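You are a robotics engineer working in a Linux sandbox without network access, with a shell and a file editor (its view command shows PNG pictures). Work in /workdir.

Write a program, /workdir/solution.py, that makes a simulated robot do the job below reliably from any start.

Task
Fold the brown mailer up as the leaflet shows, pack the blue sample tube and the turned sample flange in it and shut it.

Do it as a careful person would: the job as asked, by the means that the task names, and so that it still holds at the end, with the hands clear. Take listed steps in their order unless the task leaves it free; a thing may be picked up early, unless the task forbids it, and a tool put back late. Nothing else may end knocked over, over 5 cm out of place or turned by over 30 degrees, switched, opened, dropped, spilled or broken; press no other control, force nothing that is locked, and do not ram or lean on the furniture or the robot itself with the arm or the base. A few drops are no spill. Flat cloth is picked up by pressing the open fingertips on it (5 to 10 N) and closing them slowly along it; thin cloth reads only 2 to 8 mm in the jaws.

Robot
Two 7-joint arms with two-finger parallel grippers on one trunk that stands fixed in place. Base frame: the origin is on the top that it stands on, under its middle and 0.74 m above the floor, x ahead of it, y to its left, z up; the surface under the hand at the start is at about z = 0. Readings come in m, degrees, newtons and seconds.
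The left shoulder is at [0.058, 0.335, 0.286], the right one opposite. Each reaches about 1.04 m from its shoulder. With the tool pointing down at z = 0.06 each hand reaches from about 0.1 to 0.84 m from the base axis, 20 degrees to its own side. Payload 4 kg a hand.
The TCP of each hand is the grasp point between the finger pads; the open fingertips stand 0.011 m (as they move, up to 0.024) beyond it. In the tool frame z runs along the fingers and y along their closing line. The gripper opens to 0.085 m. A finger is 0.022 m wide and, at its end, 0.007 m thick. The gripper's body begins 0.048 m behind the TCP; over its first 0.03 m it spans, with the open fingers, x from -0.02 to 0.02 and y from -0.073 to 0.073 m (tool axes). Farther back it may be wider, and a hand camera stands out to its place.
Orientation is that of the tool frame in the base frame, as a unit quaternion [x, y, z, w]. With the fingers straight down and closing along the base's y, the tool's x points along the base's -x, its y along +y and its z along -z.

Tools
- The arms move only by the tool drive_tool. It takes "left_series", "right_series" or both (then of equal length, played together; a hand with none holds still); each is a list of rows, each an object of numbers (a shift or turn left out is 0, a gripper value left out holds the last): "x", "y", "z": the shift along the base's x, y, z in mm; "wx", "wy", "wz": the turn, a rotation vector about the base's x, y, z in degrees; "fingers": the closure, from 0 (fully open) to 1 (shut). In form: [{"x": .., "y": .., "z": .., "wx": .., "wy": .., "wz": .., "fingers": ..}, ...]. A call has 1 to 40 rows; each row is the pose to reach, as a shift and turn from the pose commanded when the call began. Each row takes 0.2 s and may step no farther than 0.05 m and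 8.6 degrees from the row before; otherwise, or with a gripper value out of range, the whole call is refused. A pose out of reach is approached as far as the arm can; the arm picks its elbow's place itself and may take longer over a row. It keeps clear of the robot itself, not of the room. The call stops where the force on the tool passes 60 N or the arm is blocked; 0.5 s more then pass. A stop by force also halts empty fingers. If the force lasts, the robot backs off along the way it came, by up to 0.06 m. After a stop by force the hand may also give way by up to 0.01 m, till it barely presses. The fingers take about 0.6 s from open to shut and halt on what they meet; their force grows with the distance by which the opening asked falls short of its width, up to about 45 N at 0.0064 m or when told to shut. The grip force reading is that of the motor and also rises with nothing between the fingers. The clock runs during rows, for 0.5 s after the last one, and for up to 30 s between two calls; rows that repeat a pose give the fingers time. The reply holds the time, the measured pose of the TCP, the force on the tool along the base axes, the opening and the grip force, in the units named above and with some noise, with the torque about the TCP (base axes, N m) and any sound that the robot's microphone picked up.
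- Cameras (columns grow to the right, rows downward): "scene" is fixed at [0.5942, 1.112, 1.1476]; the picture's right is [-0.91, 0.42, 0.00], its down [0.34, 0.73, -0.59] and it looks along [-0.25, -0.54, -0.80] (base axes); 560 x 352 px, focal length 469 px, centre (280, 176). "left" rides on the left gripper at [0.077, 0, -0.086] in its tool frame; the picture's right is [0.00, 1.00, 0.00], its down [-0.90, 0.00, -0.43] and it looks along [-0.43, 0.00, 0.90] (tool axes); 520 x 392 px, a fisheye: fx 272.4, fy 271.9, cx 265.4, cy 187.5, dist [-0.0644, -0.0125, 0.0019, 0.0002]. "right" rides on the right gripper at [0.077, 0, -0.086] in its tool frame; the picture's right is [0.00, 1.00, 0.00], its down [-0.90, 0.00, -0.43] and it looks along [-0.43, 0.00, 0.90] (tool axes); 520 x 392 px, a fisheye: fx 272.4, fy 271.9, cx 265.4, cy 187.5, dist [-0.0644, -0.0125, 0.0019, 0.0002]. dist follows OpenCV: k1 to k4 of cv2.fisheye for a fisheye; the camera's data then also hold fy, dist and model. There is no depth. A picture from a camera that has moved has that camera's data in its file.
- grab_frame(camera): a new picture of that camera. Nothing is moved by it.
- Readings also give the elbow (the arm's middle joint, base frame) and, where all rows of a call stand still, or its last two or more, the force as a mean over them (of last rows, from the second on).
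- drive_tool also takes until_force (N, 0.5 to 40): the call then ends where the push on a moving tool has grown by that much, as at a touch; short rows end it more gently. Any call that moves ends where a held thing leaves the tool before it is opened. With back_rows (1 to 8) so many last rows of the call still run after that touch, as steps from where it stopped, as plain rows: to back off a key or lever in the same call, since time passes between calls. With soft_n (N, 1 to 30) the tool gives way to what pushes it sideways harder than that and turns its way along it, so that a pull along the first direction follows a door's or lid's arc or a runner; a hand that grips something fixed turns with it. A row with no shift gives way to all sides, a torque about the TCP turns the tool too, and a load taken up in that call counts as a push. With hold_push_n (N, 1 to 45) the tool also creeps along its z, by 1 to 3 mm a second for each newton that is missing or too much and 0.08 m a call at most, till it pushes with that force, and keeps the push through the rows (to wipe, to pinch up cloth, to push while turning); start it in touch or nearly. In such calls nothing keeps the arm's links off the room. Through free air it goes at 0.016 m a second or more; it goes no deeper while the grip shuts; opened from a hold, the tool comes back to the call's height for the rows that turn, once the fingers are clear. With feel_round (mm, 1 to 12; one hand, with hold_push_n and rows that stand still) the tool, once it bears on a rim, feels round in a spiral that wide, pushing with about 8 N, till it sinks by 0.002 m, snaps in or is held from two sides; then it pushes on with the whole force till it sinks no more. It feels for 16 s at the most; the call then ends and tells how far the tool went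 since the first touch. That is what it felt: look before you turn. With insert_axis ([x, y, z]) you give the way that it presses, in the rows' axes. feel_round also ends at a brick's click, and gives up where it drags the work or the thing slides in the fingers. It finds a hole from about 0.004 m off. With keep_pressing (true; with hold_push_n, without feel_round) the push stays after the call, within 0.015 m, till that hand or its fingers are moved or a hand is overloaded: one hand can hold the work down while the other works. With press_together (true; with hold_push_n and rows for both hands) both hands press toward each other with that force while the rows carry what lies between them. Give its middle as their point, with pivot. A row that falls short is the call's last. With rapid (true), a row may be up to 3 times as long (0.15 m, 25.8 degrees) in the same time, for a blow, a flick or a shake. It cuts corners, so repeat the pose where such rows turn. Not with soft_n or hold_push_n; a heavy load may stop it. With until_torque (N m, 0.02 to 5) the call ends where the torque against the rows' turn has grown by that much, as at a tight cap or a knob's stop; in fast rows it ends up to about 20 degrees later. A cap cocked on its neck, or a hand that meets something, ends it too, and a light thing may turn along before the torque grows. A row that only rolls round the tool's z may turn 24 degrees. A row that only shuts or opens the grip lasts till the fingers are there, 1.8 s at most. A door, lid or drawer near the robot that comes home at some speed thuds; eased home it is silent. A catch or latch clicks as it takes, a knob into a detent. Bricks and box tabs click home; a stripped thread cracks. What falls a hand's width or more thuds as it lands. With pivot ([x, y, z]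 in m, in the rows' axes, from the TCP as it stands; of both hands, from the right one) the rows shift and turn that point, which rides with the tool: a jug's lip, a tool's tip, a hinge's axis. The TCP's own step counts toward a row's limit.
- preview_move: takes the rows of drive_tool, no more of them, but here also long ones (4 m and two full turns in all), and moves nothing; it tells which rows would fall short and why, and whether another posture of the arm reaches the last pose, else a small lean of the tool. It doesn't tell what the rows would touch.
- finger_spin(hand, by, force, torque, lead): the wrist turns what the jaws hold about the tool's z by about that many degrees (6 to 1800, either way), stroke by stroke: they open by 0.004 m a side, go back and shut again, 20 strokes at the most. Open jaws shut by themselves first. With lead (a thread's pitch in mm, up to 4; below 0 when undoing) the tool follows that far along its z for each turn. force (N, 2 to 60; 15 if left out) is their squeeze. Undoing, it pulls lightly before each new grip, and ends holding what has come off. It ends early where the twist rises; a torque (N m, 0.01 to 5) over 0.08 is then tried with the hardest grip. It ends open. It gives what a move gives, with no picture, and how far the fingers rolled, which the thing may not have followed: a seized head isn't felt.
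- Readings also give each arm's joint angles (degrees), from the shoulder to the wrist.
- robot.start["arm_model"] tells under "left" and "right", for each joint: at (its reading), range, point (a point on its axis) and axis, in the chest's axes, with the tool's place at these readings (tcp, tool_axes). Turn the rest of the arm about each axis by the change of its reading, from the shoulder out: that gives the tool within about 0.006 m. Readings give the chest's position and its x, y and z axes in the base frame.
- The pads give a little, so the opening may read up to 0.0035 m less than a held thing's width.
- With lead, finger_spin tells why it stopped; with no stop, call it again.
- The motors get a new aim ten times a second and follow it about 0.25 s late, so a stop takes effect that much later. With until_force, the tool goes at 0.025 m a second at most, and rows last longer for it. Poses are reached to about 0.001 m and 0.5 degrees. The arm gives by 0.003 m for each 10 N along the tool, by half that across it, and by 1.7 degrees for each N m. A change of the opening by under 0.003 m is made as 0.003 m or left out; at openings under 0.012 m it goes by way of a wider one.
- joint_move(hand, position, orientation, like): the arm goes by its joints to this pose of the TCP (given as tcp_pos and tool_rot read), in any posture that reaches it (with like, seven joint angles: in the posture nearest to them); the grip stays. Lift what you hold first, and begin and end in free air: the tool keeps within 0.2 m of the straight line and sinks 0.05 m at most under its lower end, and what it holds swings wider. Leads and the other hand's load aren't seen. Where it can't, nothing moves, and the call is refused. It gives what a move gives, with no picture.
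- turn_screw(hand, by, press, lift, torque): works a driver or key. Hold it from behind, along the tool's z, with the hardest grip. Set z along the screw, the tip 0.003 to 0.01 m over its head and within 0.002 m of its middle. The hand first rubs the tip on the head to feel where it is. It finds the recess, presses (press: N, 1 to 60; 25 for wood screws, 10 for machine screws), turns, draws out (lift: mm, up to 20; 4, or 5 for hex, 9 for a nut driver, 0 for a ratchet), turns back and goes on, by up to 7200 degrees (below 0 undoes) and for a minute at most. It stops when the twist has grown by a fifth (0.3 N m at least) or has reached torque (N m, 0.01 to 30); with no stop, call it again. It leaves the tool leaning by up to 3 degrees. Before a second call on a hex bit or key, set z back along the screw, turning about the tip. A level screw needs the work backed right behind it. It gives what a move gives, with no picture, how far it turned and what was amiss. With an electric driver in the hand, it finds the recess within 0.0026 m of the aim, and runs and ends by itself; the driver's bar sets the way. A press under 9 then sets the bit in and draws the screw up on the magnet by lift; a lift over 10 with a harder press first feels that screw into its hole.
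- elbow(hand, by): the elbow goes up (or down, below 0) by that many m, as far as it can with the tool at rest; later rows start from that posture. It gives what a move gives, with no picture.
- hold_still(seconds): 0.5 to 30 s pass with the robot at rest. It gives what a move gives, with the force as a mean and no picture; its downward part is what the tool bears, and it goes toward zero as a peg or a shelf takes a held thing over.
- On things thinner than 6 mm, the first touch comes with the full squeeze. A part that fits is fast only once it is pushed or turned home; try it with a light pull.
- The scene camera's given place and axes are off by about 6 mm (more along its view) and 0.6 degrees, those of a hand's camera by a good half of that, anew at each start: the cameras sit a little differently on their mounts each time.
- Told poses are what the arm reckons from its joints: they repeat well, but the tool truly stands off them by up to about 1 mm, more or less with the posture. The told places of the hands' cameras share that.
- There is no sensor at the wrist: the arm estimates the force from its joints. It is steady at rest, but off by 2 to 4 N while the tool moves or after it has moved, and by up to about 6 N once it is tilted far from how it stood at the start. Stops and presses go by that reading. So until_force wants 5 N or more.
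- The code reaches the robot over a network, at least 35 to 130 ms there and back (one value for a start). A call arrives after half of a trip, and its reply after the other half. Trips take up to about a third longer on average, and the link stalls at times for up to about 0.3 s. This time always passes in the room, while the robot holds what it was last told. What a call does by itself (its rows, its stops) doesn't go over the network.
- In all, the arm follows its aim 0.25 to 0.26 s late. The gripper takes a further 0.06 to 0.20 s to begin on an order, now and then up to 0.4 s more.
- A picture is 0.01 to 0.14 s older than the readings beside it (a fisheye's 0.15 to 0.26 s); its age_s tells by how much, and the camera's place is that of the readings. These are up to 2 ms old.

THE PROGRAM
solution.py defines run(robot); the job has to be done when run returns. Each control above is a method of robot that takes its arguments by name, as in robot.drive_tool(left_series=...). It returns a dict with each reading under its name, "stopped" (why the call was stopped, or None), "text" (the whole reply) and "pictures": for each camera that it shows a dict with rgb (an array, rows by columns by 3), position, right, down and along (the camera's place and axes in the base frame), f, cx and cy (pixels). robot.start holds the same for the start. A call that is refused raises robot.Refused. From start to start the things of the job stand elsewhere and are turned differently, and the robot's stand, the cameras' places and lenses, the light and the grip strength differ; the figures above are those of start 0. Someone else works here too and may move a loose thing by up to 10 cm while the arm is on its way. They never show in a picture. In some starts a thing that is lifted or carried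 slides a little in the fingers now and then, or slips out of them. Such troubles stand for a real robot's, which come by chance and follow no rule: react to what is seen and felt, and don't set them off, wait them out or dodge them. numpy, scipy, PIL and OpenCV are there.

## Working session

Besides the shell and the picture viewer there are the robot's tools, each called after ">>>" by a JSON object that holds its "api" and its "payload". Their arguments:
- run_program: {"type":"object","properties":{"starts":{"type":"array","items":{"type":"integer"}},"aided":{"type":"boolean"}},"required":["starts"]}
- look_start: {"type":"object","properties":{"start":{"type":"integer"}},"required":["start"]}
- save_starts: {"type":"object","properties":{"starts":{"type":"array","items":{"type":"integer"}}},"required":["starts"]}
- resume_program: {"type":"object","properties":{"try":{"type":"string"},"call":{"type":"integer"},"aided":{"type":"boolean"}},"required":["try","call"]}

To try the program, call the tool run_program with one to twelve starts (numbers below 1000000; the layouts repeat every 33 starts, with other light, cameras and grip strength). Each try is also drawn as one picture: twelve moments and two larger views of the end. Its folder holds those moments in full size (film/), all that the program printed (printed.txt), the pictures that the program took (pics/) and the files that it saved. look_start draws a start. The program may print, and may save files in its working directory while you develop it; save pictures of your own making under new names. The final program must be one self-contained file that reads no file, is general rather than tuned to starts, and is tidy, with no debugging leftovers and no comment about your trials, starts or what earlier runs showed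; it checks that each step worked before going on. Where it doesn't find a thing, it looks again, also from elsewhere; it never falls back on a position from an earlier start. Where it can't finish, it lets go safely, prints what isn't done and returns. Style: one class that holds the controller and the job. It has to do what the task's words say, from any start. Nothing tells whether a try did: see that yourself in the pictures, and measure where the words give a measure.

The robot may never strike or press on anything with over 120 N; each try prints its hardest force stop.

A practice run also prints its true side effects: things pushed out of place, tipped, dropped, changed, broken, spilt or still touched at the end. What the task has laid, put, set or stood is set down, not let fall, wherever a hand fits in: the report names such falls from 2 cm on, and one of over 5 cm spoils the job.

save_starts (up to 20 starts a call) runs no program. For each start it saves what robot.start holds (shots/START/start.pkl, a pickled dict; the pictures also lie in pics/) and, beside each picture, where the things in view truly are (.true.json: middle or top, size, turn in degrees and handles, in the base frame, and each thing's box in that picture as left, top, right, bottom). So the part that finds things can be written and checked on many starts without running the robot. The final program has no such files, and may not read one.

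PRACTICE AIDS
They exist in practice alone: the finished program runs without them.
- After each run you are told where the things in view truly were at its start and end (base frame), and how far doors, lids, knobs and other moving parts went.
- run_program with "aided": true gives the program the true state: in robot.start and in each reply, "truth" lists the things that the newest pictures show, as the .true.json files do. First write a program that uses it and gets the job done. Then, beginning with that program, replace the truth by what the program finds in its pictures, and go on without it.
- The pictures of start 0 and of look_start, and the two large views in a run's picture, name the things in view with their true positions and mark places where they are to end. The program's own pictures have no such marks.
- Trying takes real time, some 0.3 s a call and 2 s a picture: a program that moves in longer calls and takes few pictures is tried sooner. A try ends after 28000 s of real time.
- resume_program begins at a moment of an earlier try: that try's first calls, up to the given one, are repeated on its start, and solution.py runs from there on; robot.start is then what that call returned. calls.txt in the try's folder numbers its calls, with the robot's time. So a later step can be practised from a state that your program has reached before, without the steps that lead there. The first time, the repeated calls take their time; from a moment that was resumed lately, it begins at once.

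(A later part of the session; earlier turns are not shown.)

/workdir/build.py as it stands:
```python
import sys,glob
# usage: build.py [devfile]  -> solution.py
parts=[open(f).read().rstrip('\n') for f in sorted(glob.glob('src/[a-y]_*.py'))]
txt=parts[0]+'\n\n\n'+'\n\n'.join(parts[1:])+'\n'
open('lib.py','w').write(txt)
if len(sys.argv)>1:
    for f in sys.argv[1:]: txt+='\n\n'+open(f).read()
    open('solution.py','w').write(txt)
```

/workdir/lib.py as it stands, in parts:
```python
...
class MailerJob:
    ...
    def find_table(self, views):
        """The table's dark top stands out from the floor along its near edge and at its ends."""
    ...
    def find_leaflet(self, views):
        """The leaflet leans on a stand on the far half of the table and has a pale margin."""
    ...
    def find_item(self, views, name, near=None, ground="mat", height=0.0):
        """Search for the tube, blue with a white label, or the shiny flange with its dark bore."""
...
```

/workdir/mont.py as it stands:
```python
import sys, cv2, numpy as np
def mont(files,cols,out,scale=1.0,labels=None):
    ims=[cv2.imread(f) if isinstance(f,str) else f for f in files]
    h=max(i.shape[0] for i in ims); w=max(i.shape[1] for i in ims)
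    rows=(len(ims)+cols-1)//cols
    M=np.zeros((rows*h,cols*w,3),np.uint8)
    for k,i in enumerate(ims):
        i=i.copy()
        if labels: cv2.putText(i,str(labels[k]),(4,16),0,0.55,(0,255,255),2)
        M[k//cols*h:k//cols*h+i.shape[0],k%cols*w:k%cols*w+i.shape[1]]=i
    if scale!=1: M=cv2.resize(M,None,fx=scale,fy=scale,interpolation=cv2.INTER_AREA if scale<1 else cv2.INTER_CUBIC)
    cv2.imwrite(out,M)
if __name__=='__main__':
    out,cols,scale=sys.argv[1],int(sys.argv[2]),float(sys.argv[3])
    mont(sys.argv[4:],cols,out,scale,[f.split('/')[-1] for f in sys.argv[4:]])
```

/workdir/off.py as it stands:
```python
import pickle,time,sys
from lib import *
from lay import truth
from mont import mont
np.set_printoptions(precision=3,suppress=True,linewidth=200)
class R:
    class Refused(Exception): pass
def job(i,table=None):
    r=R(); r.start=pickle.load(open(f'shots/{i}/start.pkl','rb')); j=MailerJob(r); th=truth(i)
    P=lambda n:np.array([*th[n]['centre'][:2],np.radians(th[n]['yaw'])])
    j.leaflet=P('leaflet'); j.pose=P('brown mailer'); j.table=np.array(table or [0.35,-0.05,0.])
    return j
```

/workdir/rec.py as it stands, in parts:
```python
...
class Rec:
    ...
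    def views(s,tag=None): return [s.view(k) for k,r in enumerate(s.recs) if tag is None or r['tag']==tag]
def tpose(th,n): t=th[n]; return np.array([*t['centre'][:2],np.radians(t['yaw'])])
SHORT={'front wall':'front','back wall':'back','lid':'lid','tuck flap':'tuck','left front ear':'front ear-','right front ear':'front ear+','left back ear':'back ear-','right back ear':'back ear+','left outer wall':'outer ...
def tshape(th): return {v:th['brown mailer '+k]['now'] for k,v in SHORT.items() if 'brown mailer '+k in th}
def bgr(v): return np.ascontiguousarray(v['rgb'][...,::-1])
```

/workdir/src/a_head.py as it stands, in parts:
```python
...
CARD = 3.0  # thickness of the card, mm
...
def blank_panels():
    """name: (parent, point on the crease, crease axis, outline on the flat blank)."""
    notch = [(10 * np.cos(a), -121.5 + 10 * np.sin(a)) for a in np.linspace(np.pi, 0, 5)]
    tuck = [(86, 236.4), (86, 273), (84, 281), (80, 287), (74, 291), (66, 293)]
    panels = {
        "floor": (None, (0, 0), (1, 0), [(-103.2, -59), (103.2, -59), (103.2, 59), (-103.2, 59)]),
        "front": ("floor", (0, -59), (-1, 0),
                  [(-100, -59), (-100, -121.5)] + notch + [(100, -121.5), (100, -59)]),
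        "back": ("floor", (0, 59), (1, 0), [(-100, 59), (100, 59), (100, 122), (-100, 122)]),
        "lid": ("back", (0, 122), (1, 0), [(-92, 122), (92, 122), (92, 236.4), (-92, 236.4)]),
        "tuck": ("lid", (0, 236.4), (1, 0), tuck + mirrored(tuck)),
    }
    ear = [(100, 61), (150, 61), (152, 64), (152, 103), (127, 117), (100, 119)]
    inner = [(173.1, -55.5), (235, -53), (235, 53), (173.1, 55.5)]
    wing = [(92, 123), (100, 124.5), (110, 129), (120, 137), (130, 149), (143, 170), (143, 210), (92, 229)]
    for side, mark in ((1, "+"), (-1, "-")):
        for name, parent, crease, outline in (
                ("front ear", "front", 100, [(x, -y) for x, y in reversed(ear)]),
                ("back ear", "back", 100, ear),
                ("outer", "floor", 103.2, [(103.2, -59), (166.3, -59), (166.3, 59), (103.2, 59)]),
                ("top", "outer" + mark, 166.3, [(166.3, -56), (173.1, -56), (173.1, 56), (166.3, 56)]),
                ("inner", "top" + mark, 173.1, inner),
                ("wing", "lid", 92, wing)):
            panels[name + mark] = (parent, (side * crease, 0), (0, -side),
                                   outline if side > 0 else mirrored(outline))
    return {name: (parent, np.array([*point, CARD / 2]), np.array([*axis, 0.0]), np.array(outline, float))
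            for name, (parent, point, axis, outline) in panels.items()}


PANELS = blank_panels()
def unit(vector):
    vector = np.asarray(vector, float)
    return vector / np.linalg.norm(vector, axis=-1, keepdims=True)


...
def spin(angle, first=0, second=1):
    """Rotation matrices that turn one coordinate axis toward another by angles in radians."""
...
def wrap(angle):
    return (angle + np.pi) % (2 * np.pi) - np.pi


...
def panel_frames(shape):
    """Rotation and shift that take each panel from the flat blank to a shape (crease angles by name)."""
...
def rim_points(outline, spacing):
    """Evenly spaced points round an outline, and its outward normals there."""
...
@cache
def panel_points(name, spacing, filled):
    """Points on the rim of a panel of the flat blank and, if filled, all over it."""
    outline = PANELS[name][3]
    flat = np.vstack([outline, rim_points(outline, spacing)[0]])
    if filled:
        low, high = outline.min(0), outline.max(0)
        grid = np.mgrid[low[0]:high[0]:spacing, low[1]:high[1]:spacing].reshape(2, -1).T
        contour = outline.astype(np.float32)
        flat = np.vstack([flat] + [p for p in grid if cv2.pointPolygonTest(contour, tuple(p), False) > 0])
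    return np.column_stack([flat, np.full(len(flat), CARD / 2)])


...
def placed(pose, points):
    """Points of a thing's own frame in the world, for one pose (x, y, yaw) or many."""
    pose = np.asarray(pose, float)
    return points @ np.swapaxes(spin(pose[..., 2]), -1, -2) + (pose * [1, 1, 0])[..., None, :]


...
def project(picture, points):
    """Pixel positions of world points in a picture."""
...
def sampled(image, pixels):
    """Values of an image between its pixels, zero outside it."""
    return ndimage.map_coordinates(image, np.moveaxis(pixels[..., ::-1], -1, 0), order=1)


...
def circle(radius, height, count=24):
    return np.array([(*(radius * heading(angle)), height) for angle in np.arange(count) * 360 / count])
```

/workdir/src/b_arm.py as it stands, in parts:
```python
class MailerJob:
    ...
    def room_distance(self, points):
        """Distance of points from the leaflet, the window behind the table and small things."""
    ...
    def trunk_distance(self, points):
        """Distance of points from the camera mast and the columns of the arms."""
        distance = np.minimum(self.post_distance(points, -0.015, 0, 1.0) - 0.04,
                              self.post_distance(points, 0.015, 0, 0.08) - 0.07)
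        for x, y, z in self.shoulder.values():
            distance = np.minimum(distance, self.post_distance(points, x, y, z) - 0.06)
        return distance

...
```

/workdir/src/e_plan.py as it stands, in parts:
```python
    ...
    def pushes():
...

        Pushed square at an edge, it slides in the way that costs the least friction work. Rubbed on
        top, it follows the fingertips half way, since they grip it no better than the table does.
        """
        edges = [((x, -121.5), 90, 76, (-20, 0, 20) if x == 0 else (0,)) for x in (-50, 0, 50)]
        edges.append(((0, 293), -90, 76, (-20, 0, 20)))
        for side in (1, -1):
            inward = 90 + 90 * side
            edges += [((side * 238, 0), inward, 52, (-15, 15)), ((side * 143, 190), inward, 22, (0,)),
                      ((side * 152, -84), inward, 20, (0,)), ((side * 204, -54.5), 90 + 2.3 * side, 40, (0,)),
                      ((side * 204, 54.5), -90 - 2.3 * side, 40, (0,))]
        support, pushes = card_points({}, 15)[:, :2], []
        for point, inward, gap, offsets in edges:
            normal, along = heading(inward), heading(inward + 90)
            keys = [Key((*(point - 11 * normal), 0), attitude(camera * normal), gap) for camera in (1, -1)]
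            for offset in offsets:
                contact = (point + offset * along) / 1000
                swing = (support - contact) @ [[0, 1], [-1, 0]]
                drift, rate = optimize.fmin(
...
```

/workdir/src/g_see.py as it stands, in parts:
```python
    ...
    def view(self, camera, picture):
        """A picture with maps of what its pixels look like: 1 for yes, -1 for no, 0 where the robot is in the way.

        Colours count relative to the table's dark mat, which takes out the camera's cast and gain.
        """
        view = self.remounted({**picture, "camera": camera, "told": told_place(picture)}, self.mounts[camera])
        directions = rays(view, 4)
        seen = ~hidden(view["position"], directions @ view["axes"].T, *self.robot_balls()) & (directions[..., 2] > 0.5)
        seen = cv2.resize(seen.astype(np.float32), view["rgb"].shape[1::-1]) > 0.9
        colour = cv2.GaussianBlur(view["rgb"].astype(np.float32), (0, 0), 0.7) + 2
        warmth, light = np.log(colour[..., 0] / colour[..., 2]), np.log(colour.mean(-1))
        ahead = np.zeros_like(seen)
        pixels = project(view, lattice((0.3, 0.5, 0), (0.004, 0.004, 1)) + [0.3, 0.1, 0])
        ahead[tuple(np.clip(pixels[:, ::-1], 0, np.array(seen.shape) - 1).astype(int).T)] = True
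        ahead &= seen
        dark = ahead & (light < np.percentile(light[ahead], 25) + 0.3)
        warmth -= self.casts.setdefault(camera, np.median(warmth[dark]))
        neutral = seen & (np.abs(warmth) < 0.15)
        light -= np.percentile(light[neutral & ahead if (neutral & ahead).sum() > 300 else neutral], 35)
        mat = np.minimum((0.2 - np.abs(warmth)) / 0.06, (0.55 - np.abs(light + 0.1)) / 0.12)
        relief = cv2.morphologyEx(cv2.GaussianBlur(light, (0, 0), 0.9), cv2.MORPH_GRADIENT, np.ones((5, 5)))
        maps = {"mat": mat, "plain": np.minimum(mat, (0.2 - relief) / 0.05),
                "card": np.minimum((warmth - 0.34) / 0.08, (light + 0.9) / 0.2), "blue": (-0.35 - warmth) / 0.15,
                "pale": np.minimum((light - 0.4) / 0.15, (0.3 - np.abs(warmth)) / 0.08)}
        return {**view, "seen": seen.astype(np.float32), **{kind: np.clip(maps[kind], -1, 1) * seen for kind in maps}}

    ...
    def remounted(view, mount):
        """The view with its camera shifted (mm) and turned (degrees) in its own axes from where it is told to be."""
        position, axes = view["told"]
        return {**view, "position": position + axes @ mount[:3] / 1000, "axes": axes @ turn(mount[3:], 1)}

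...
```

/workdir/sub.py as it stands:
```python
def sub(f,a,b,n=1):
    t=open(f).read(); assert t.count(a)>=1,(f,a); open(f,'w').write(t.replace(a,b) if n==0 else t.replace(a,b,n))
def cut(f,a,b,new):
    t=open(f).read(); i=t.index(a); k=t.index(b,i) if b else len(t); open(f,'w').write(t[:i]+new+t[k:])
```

View /workdir/v/m.png

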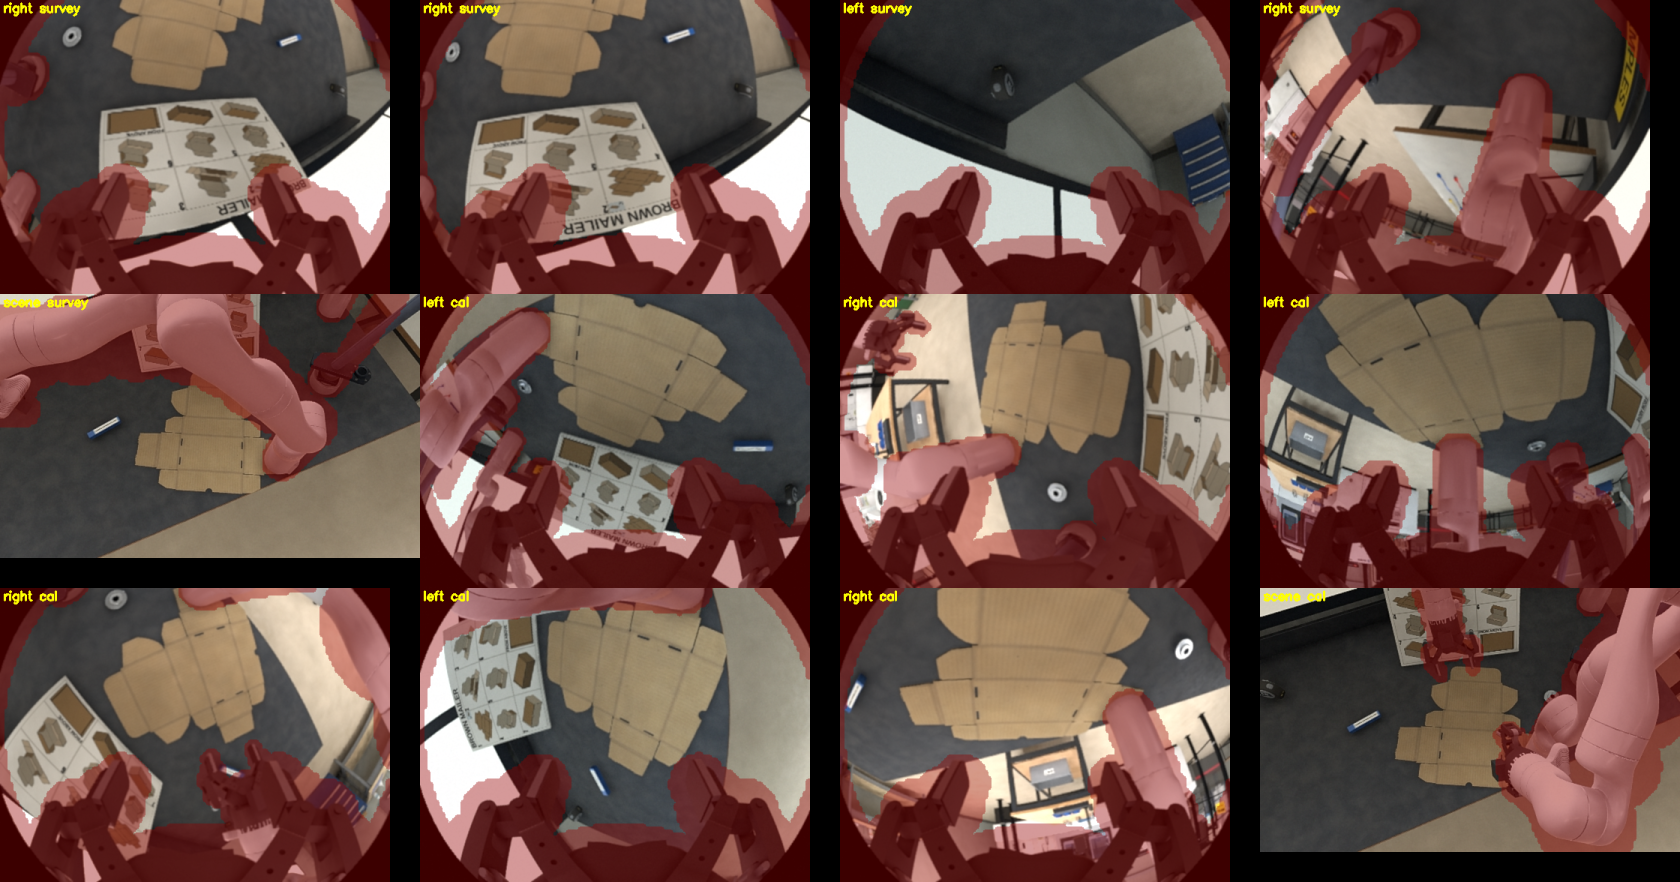

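```bash
cd /workdir && cat > src/i_fit.py <<'EOF'
    # ---- Measuring the mailer

    @staticmethod
    def rims(pose, shape):
        """World points round all panels, on the card's two faces."""
        frames = panel_frames(shape)
        return placed(pose, np.concatenate(
            [RIMS[name] @ frames[name][0].T + frames[name][1] for name in PANELS], axis=1) / 1000)

    @staticmethod
    def cover(view, pixels, scale=1):
        """The part of a picture that panels cover whose rims lie at some pixels."""
        mask = np.zeros(np.multiply(view["seen"].shape, scale), np.uint8)
        corners = np.round(((pixels + 0.5) * scale - 0.5) * 16).astype(np.int32)
        for rim in np.split(corners, RIM_ENDS[:-1], axis=1):
            for face in (*rim, rim.sum(0) // 2):
                cv2.fillPoly(mask, [face], 1, shift=4)
        return mask

    def contour(self, view, rims, reach):
        """Match the outline of the model with the edge of the card in a view, within some pixels.

        Returns the (face, index) of the rim points, their normals and where along those the edge is.
        """
        pixels = project(view, rims)
        middle = pixels.mean(0)
        normals = unit((middle[RIM_NEXT] - middle[RIM_LAST]) @ [[0, 1], [-1, 0]] + 1e-9)
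        mask = self.cover(view, pixels, 3)
        found = []
        for normal in (normals, -normals):
            face = ((pixels[1] - pixels[0]) * normal).sum(-1) > 0
            outer = pixels[face.astype(int), np.arange(len(face))]
            line = outer[:, None] + np.array([-1.0, 0.8, 2.0, 3.5])[:, None] * normal[:, None]
            good = (((sampled(mask, line * 3 + 1) > 0) == [True, False, False, False]).all(-1)
                    & (sampled(view["seen"], line) > 0.9).all(-1) & RIM_SMOOTH)
            found.append((face[good].astype(int), np.flatnonzero(good), normal[good], outer[good]))
        face, index, normal, outer = map(np.concatenate, zip(*found))
        steps = np.arange(-reach - 3, reach + 3.1, 0.5)
        line = outer[:, None] + steps[:, None] * normal[:, None]
        card = sampled(view["card"], line)
        change = np.linalg.norm([np.gradient(sampled(layer, line), axis=1) for layer in view["colour"]], axis=0)
        fits = np.minimum(card[:, :-12], -card[:, 12:]) > 0.2
        peak = (fits * change[:, 6:-6] * np.exp(-(steps[6:-6] / reach) ** 2)).argmax(-1) + 6
        rows, window = np.arange(len(peak))[:, None], peak[:, None] + np.arange(-3, 4)
        offset = (change[rows, window] ** 2 * steps[window]).sum(-1) / ((change[rows, window] ** 2).sum(-1) + 1e-9)
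        good = fits.any(-1)
        return (face[good], index[good]), normal[good], ((outer * normal).sum(-1) + offset)[good]

    def fit(self, views, pose, shape, spreads, calibrate=False):
        """Fit the mailer's pose and crease angles, each within its spread, to its outline in some views.

        Returns them, with the uncertainty of the pose (mm) and of the angles. To calibrate is to fit
        and keep the mounts of the cameras, too.
        """
        cameras = list(self.mounts) if calibrate else []
        start = np.concatenate([pose * 1000, [shape.get(name, 0.0) for name in spreads], np.zeros(3 + 6 * len(cameras))])
        prior = np.concatenate([[50, 50, 200], list(spreads.values()), [0.3] * 3] + [
            np.repeat([3.5, 0.35], 3) * (1.8 if camera == "scene" else 1) for camera in cameras])

        def unpack(values):
            angles, swell, mounts = np.split(values[3:], [len(spreads), len(spreads) + 3])
            mounts = {**self.mounts, **dict(zip(cameras, mounts.reshape(-1, 6)))}
            return values[:3] / 1000, {**shape, **dict(zip(spreads, angles))}, dict(zip(mounts, swell)), mounts

        def misses(values):
            pose, shape, swell, mounts = unpack(values)
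            rims = self.rims(pose, shape)
            return np.concatenate([(project(self.remounted(view, mounts[view["camera"]]), rims[index]) * normal).sum(-1)
                                   + swell[view["camera"]] - edge for view, (index, normal, edge) in zip(views, matches)])

        values = start.copy()
        for reach in (14, 10, 7, 5, 4, 3, 3):
            *state, _, mounts = unpack(values)
            matches = [self.contour(self.remounted(view, mounts[view["camera"]]), self.rims(*state), reach) for view in views]
            miss = misses(values)
            slopes = np.column_stack([(misses(values + 0.1 * step) - miss) / 0.1 for step in np.eye(len(values))])
            trust = np.concatenate([np.full(len(edge), 0.1 if view["camera"] == "scene" and not calibrate else 1.0)
                                    for view, (_, _, edge) in zip(views, matches)])
            step = np.zeros(len(values))
            for _ in range(4):
                weight = trust / (1 + ((miss + slopes @ step) / (0.25 * reach)) ** 2)
                spread = np.linalg.inv(slopes.T * weight @ slopes + np.diag(prior ** -2.0))
                step = spread @ ((start - values) / prior ** 2 - slopes.T @ (weight * miss))
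            values += step
        pose, shape, _, self.mounts = unpack(values)
        doubt = np.sqrt(np.diag(spread))
        self.debug = (matches, misses(values), values)
        return pose, shape, np.linalg.norm(doubt[:3] * [1, 1, 0.15]), dict(zip(spreads, doubt[3:]))
EOF
cat > /tmp/e.py <<'EOF'
from sub import *
sub('src/a_head.py','''@cache
def panel_points''','''RIMS = {name: np.array([np.pad(rim_points(panel[3], 5)[0], ((0, 0), (0, 1)), constant_values=height) for height in (0, CARD)])
        for name, panel in PANELS.items()}  # points round each panel on its two faces
RIM_ENDS = np.cumsum([rim.shape[1] for rim in RIMS.values()])
RIM_NEXT, RIM_LAST = (np.concatenate([np.roll(part, shift) for part in np.split(np.arange(RIM_ENDS[-1]), RIM_ENDS[:-1])])
                      for shift in (-1, 1))
RIM_NORMALS = np.vstack([rim_points(panel[3], 5)[1] for panel in PANELS.values()])
RIM_SMOOTH = (RIM_NORMALS[RIM_NEXT] * RIM_NORMALS[RIM_LAST]).sum(-1) > 0.8


@cache
def panel_points''')
sub('src/g_see.py','''        return {**view, "seen": seen.astype(np.float32), **{kind''','''        return {**view, "seen": seen.astype(np.float32), "colour": np.moveaxis(colour, -1, 0),
                **{kind''')
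EOF
python /tmp/e.py; python build.py; cat > p3.py <<'EOF'
from rec import *
res=[]
for f in sorted(glob.glob('runs/049_*')):
    r=Rec(f); j=r.j; V=r.views(); C=[v for v in V if v['rec']['tag']=='cal']
    if not C: continue
    T=tpose(V[-1]['rec']['truth'],'brown mailer'); t0=time.time()
    p,_,d,_=j.fit(V,C[0]['rec']['pose'],{},{},True)
    m,miss,val=j.debug
    print(r.i,((p-T)*[1000,1000,57.3]).round(1),'doubt %.2f rms %.2f n %d'%(d,np.sqrt(np.mean(np.minimum(miss**2,1))),len(miss)),val[3:6].round(2),j.mounts['left'].round(1),j.mounts['right'].round(1),'%.1fs'%(time.time()-t0))
    rims=j.rims(p,{}); k=0
    for v,(idx,n,e) in zip(V,m):
        v=j.remounted(v,j.mounts[v['camera']]); mi=miss[k:k+len(e)]; k+=len(e)
        if v['camera']=='scene': continue
        out=np.pad(RIM_NORMALS[idx[1]],((0,0),(0,1)))@spin(p[2]).T
        g=((project(v,rims[idx]+out*1e-3)-project(v,rims[idx]))*n).sum(-1)
        res+=[(a,b,-c/d,d) for a,b,c,d in zip(idx[0],idx[1],mi,g) if d>0.5]
res=np.array(res); pickle.dump(res,open('/tmp/res.pkl','wb'))
flat=np.concatenate([RIMS[n][0] for n in PANELS]); names=np.repeat(list(PANELS),np.diff(RIM_ENDS,prepend=0))
im=np.full((1320,1500,3),255,np.uint8); P=lambda p:(int(750+p[0]*3),int(910-p[1]*3))
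for i in np.unique(res[:,1]).astype(int):
    q=res[res[:,1]==i]; d=np.median(q[:,2])
    if len(q)<4: continue
    cv2.circle(im,P(flat[i]),2,(0,0,0),-1); cv2.line(im,P(flat[i]),P(flat[i][:2]+5*d*RIM_NORMALS[i]),(0,0,255) if d>0 else (255,0,0),2)
cv2.imwrite('v/m.png',cv2.resize(im,None,fx=0.7,fy=0.7,interpolation=cv2.INTER_AREA))
print('face0',np.median(res[res[:,0]==0,2]),'face1',np.median(res[res[:,0]==1,2]))
EOF
python p3.py
```

```text
0 [-0.2  0.5 -0.5] doubt 0.17 rms 0.56 n 2454 [0.14 0.32 0.27] [ 4.1  0.5 -4.3 -0.5  0.3 -0.1] [ 0.7 -2.   1.4 -0.8  0.   0.1] 0.9s
13 [-0.9 -0.  -0.5] doubt 0.22 rms 0.50 n 2060 [0.09 0.27 0.33] [ 1.8 -0.9 -8.3 -0.3 -0.1 -0. ] [ 4.7  1.7 -2.5 -0.3  0.1  0.2] 0.9s
2 [0.7 0.5 0.1] doubt 0.18 rms 0.50 n 2507 [0.25 0.42 0.47] [-3.6  3.4 -2.6  0.  -0.3  0.3] [ 5.  -3.7 -7.8 -0.1 -1.1  0.2] 1.0s
24 [ 1.3  1.1 -0.3] doubt 0.17 rms 0.51 n 2800 [ 0.44 -0.03  0.34] [ 1.2  1.4 10.2 -0.1 -0.4  0.1] [ 0.9  1.5 -4.3 -0.1  0.1  0.3] 1.0s
25 [0.1 1.  0.2] doubt 0.18 rms 0.50 n 2326 [0.13 0.18 0.35] [ 3.5 -0.3 -3.4 -0.2 -0.  -0. ] [-1.2 -5.2  6.2 -0.3  0.2  0. ] 1.0s
5 [0.8 0.4 0.5] doubt 0.18 rms 0.59 n 2182 [0.25 0.55 0.27] [ 3.7  2.1 -4.8 -0.3 -0.2  0. ] [ 2.4 -3.1 -3.6 -0.4 -0.2 -0.3] 0.9s
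9 [ 0.9 -1.1  0.2] doubt 0.19 rms 0.58 n 2634 [0.26 0.5  0.3 ] [-5.8 -0.3 -5.5  0.1  1.  -0.2] [ 2.4 -2.  -0.5 -0.3  0.2 -0.3] 0.5s
face0 0.11462779567326123 face1 0.18930404426826847
```

View /workdir/v/m.png

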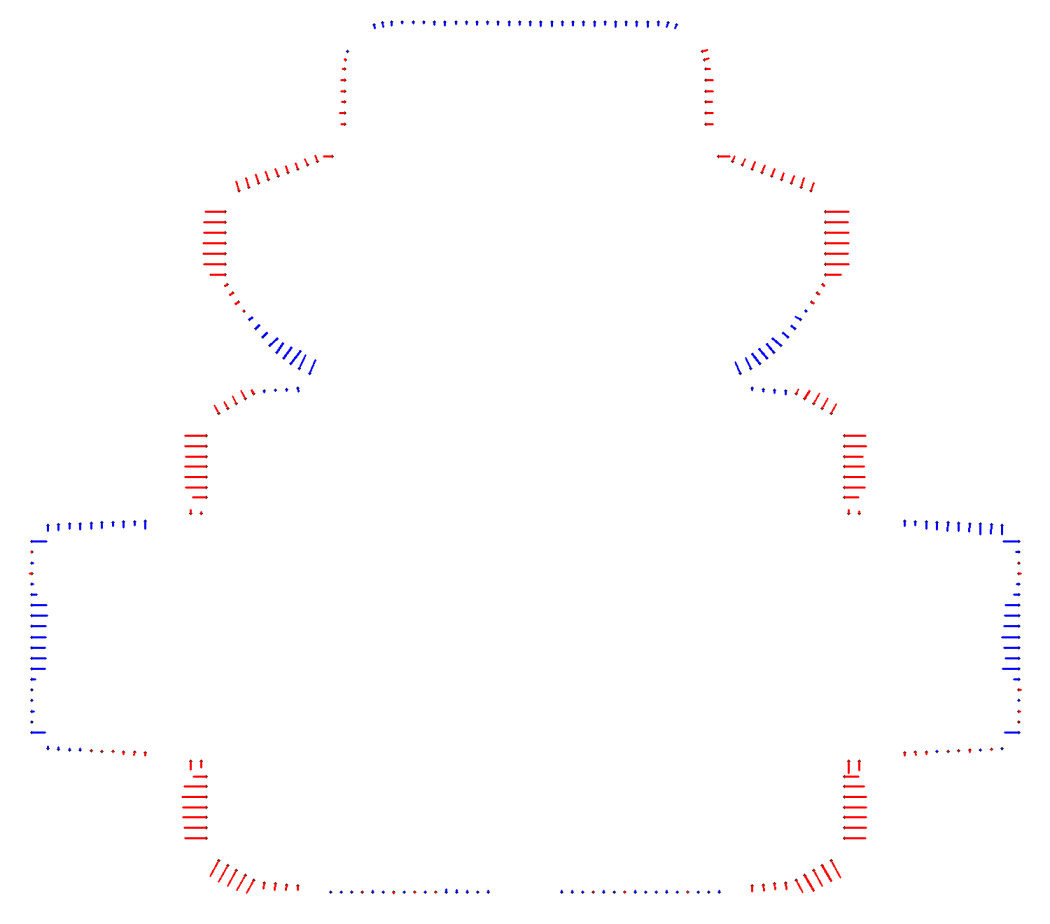

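```bash
cd /workdir && cat > p4.py <<'EOF'
from rec import *
S=4
x,y=np.meshgrid(np.arange(0,250,1/S),np.arange(305,-135,-1/S)); acc=0; wt=0
for f in sorted(glob.glob('runs/049_*')):
    r=Rec(f); j=r.j; V=r.views(); C=[v for v in V if v['rec']['tag']=='cal']
    if not C: continue
    p,_,d,_=j.fit(V,C[0]['rec']['pose'],{},{},True)
    for v in C[:6]:
        v=j.remounted(v,j.mounts[v['camera']])
        for s in (1,-1):
            X=placed(p,np.stack([s*x,y,0*x+2],-1).reshape(-1,3)/1000); px=project(v,X).reshape(*x.shape,2).astype(np.float32)
            d=v['position']-X; n=np.linalg.norm(d,axis=1); w=((d[:,2]/n)**12/n**4).reshape(x.shape)*cv2.remap(v['seen'],px,None,1)
            acc=acc+cv2.remap(v['rgb'].astype(np.float32),px,None,cv2.INTER_CUBIC)*w[...,None]; wt=wt+w
im=(acc/wt[...,None])[...,::-1]; np.save('/tmp/ortho.npy',im)
EOF
python p4.py; cat > p5.py <<'EOF'
from off import *
im=np.load('/tmp/ortho.npy'); S=4
g=im[...,2]-0.5*im[...,0]; g=cv2.GaussianBlur(g,(0,0),1); lo=np.median(g[:20]); hi=np.median(g[900:1200,20:300]); m=(g>(lo+hi)/2).astype(np.uint8)
c=max(cv2.findContours(m,0,1)[0],key=len); print([(round(a/S,1),round(305-b/S,1)) for a,b in cv2.approxPolyDP(c,1.6,True)[:,0].tolist()])
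im=np.clip(im*1.4,0,255).astype(np.uint8)
for n,p in PANELS.items(): cv2.polylines(im,[np.round((p[3]*[S,-S]+[0,305*S])*8).astype(np.int32)],True,(0,0,255),1,16,3)
cv2.imwrite('v/m.png',cv2.resize(np.ascontiguousarray(np.rot90(im)),None,fx=0.8,fy=0.8,interpolation=cv2.INTER_AREA))
EOF
python p5.py
```

```text
[(0.0, 292.2), (0.0, -110.8), (2.2, -111.0), (6.2, -112.8), (9.5, -116.5), (11.0, -120.5), (13.2, -121.5), (99.0, -121.2), (100.5, -120.0), (103.5, -119.2), (127.0, -118.5), (132.2, -117.2), (152.0, -106.0), (154.8, -103.0), (154.2, -67.2), (152.8, -64.8), (149.2, -61.8), (149.5, -61.2), (151.8, -60.2), (164.2, -59.8), (168.0, -56.0), (169.8, -55.2), (192.0, -55.5), (193.0, -55.0), (223.2, -53.8), (233.2, -52.8), (232.5, -48.2), (233.0, -44.2), (234.8, -40.2), (234.5, -25.5), (235.0, -24.0), (235.0, -21.8), (233.2, -18.5), (233.5, 17.8), (235.2, 21.0), (234.8, 24.0), (234.8, 36.2), (236.0, 39.8), (233.8, 43.0), (233.5, 51.8), (232.0, 53.0), (193.0, 55.0), (169.5, 54.8), (167.5, 55.8), (167.0, 58.2), (166.2, 59.0), (109.8, 59.5), (104.5, 58.0), (102.8, 58.2), (101.2, 59.5), (101.2, 60.5), (103.0, 61.8), (116.2, 61.2), (149.8, 61.5), (151.2, 62.0), (154.5, 65.5), (155.0, 102.2), (153.8, 103.8), (129.5, 117.0), (102.5, 118.8), (99.0, 121.2), (94.2, 121.8), (93.2, 122.8), (93.2, 123.8), (94.5, 124.8), (100.2, 125.5), (109.5, 129.5), (117.8, 135.5), (128.5, 146.8), (137.0, 158.0), (145.5, 171.8), (145.5, 196.8), (144.8, 210.2), (143.5, 211.5), (135.2, 215.0), (131.0, 216.0), (125.5, 218.5), (123.0, 218.0), (121.8, 219.0), (110.2, 222.8), (103.0, 226.0), (94.8, 228.5), (92.8, 230.0), (91.5, 235.2), (89.8, 236.5), (88.2, 236.8), (86.8, 239.0), (87.0, 269.2), (85.5, 278.0), (81.8, 284.8), (74.8, 290.0), (72.5, 291.0), (65.0, 292.5)]
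```

View /workdir/v/m.png

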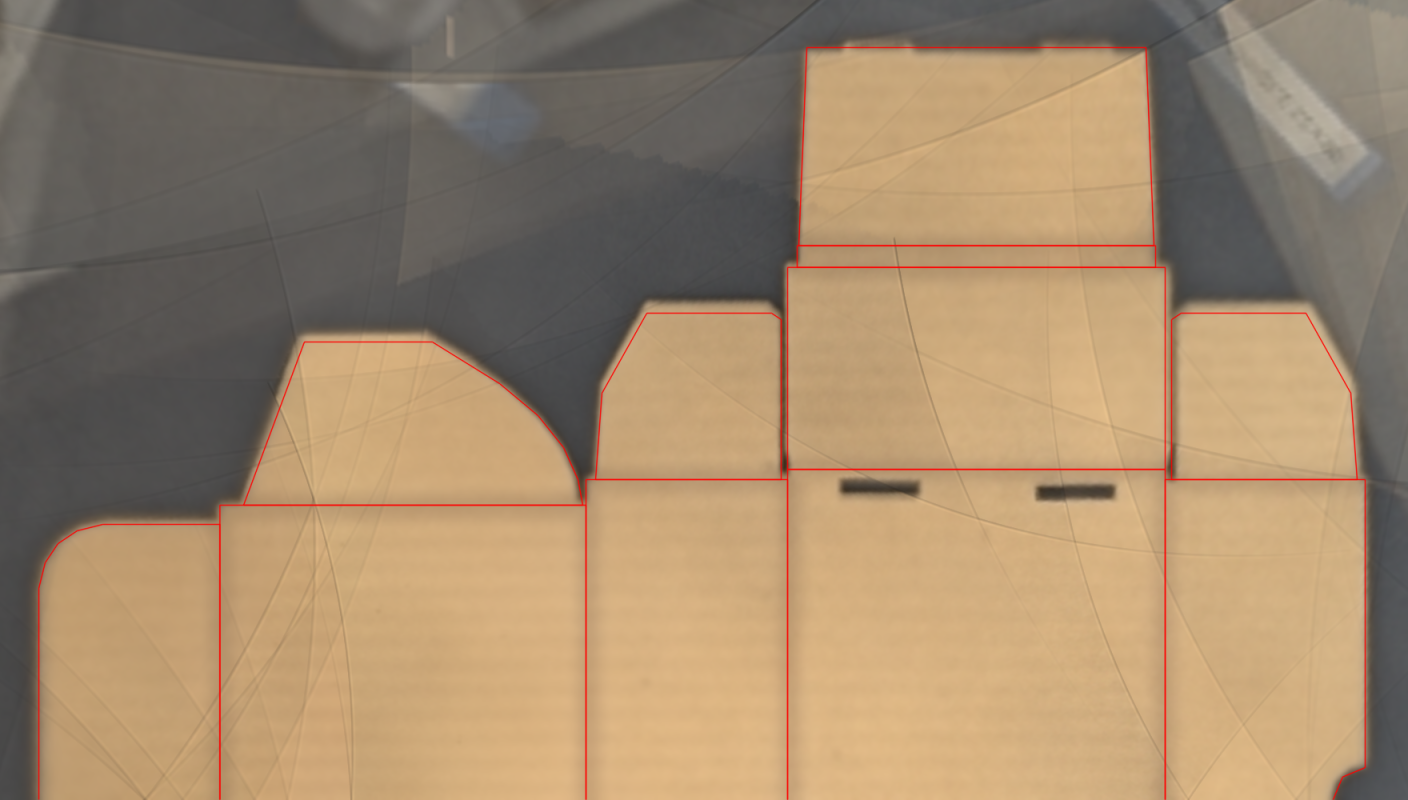

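```bash
cd /workdir && cat > /tmp/e.py <<'EOF'
from sub import *
sub('src/a_head.py','tuck = [(86, 236.4), (86, 273), (84, 281), (80, 287), (74, 291), (66, 293)]','tuck = [(86.5, 236.4), (86.5, 271), (85, 278), (81.5, 284.5), (74.5, 290), (65, 292.5)]')
cut('src/a_head.py','    ear = [(100, 61)','    for side, mark in ((1, "+"), (-1, "-")):\n        for name, parent','''    ear = [(100, 61.7), (150.5, 61.7), (154.5, 65.5), (154.5, 103), (129.5, 117.3), (100, 119)]
    tab = [(233, 19), (235, 20), (235, 41), (233, 42), (233, 53), (173.1, 55.2)]
    inner = [(x, -y) for x, y in reversed(tab)] + tab
    wing = [(92, 124), (100, 125.5), (109.5, 129.7), (118, 136), (128.5, 147), (137, 158), (145.3, 172),
            (145.3, 210.5), (92, 229.5)]
''')
sub('src/a_head.py','[(166.3, -56), (173.1, -56), (173.1, 56), (166.3, 56)]','[(166.3, -55.2), (173.1, -55.2), (173.1, 55.2), (166.3, 55.2)]')
sub('src/e_plan.py','side * 238, 0','side * 235, 0'); sub('src/e_plan.py','side * 143, 190','side * 145, 190'); sub('src/e_plan.py','side * 152, -84','side * 154.5, -84')
sub('src/e_plan.py','side * 204, -54.5','side * 204, -54'); sub('src/e_plan.py','side * 204, 54.5','side * 204, 54')
EOF
python /tmp/e.py; python build.py; python p3.py; cat > p6.py <<'EOF'
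from rec import *
ims=[]
for f in sorted(glob.glob('runs/049_*')):
    r=Rec(f); j=r.j; V=r.views(); C=[v for v in V if v['rec']['tag']=='cal']
    if not C: continue
    th=V[-1]['rec']['truth']; j.pose=j.fit(V,C[0]['rec']['pose'],{},{},True)[0]
    V=[j.remounted(v,j.mounts[v['camera']]) for v in V]
    E=lambda p,n,m=2:(np.r_[(p-tpose(th,n))[:2]*1000,np.degrees(wrap(2/m*(p-tpose(th,n))[2]))*m/2]).round(0)
    t0=time.time(); j.table,s=j.find_table(V); j.leaflet,sl=j.find_leaflet(V); t1=time.time()
    a,sa=j.find_item(V,'tube'); t2=time.time(); b,sb=j.find_item(V,'flange'); t3=time.time()
    print(r.i,j.table,'leaf',E(j.leaflet,'leaflet'),'%.2f'%sl,'tube',E(a,'blue sample tube',1),'%.2f'%sa,'flange',E(b,'turned sample flange')[:2],'%.2f'%sb,np.diff([t0,t1,t2,t3]).round(1))
    g=np.mgrid[0.42:-0.42:-0.004,0.75:-0.75:-0.004,0:1].transpose(1,2,3,0)[:,:,0]; X=placed(j.table,g.reshape(-1,3)).reshape(g.shape)
    pl=np.max([np.where((sampled(v['seen'],project(v,X))>0.9)&(np.linalg.norm(X-v['position'],axis=-1)<0.0035*v['f']),sampled(v['plain'],project(v,X)),-2) for v in V],0)
    im=np.dstack([(pl*60+130)]*3).astype(np.uint8); im[pl<-1.5]=(0,0,150); im[(j.room_distance(X)<0.01)|(j.trunk_distance(X)<0.01)]//=np.array([1,2,2],np.uint8); ims.append(im)
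mont(ims,3,'v/m.png',1.2)
EOF
python p6.py
```

```text
0 [-0.3  0.6 -0.4] doubt 0.16 rms 0.47 n 2374 [0.06 0.29 0.1 ] [ 4.1  0.1 -4.5 -0.6  0.3 -0.1] [ 0.7 -1.4  1.2 -0.7  0.   0.1] 1.1s
13 [-1.  -0.1 -0.5] doubt 0.21 rms 0.40 n 2004 [0.02 0.15 0.11] [ 1.5 -1.3 -8.5 -0.3 -0.1 -0. ] [ 4.3  1.8 -2.5 -0.3  0.1  0.2] 0.8s
2 [0.5 0.6 0.1] doubt 0.17 rms 0.33 n 2431 [0.13 0.26 0.23] [-3.9  2.9 -2.3  0.  -0.2  0.3] [ 4.8 -4.6 -7.7 -0.2 -1.1  0.2] 0.9s
24 [ 1.1  1.2 -0.3] doubt 0.16 rms 0.39 n 2743 [ 0.34 -0.12  0.18] [ 1.   0.9 10.  -0.1 -0.4  0.1] [ 1.5  1.5 -5.  -0.1  0.1  0.2] 1.0s
25 [0.2 1.  0.3] doubt 0.16 rms 0.37 n 2267 [-0.12  0.08  0.18] [ 3.  -0.9 -3.2 -0.2 -0.   0. ] [-0.5 -5.   5.3 -0.3  0.1 -0. ] 0.9s
5 [0.9 0.7 0.6] doubt 0.16 rms 0.47 n 2128 [0.1  0.38 0.13] [ 3.   1.3 -4.6 -0.4 -0.1  0. ] [ 2.9 -2.5 -3.6 -0.3 -0.3 -0.3] 0.8s
9 [ 0.9 -1.1  0.2] doubt 0.18 rms 0.47 n 2589 [0.01 0.36 0.1 ] [-5.5 -0.5 -5.   0.1  1.  -0.1] [ 2.8 -1.6 -1.  -0.3  0.2 -0.3] 0.6s
face0 0.011496353245004132 face1 0.14833748908217956
0 [ 0.391  0.246 -0.792] leaf [ 2.  1. -0.] 0.89 tube [1. 3. 0.] 0.61 flange [-2. -1.] 0.65 [2.7 4.1 1.4]
13 [ 0.302  0.198 -0.008] leaf [-1. -0. -1.] 0.93 tube [-1.  3.  1.] 0.71 flange [-3. -1.] 0.85 [2.  3.1 0.7]
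2 [0.352 0.05  0.002] leaf [ 3. -3. -1.] 0.81 tube [-2. -2.  2.] 0.63 flange [-1.  1.] 0.70 [2.  3.2 0.7]
24 [0.355 0.147 0.008] leaf [ 2. -3.  0.] 0.89 tube [-1. -6.  5.] 0.57 flange [ 1. -0.] 0.74 [1.9 3.7 1.2]
25 [ 0.391  0.248 -0.778] leaf [ 2.  4. -1.] 0.97 tube [-2.  1.  0.] 0.62 flange [-3.  1.] 0.89 [3.1 4.1 1.3]
5 [ 0.357  0.146 -0.784] leaf [-0. -1. -0.] 0.90 tube [-4.  1.  1.] 0.63 flange [-1. -1.] 0.75 [2.1 3.8 1.5]
9 [ 0.427  0.204 -0.784] leaf [ 0. -1. -0.] 0.97 tube [-5. -4. -2.] 0.70 flange [-0. -0.] 0.68 [2.6 4.  1.4]
```

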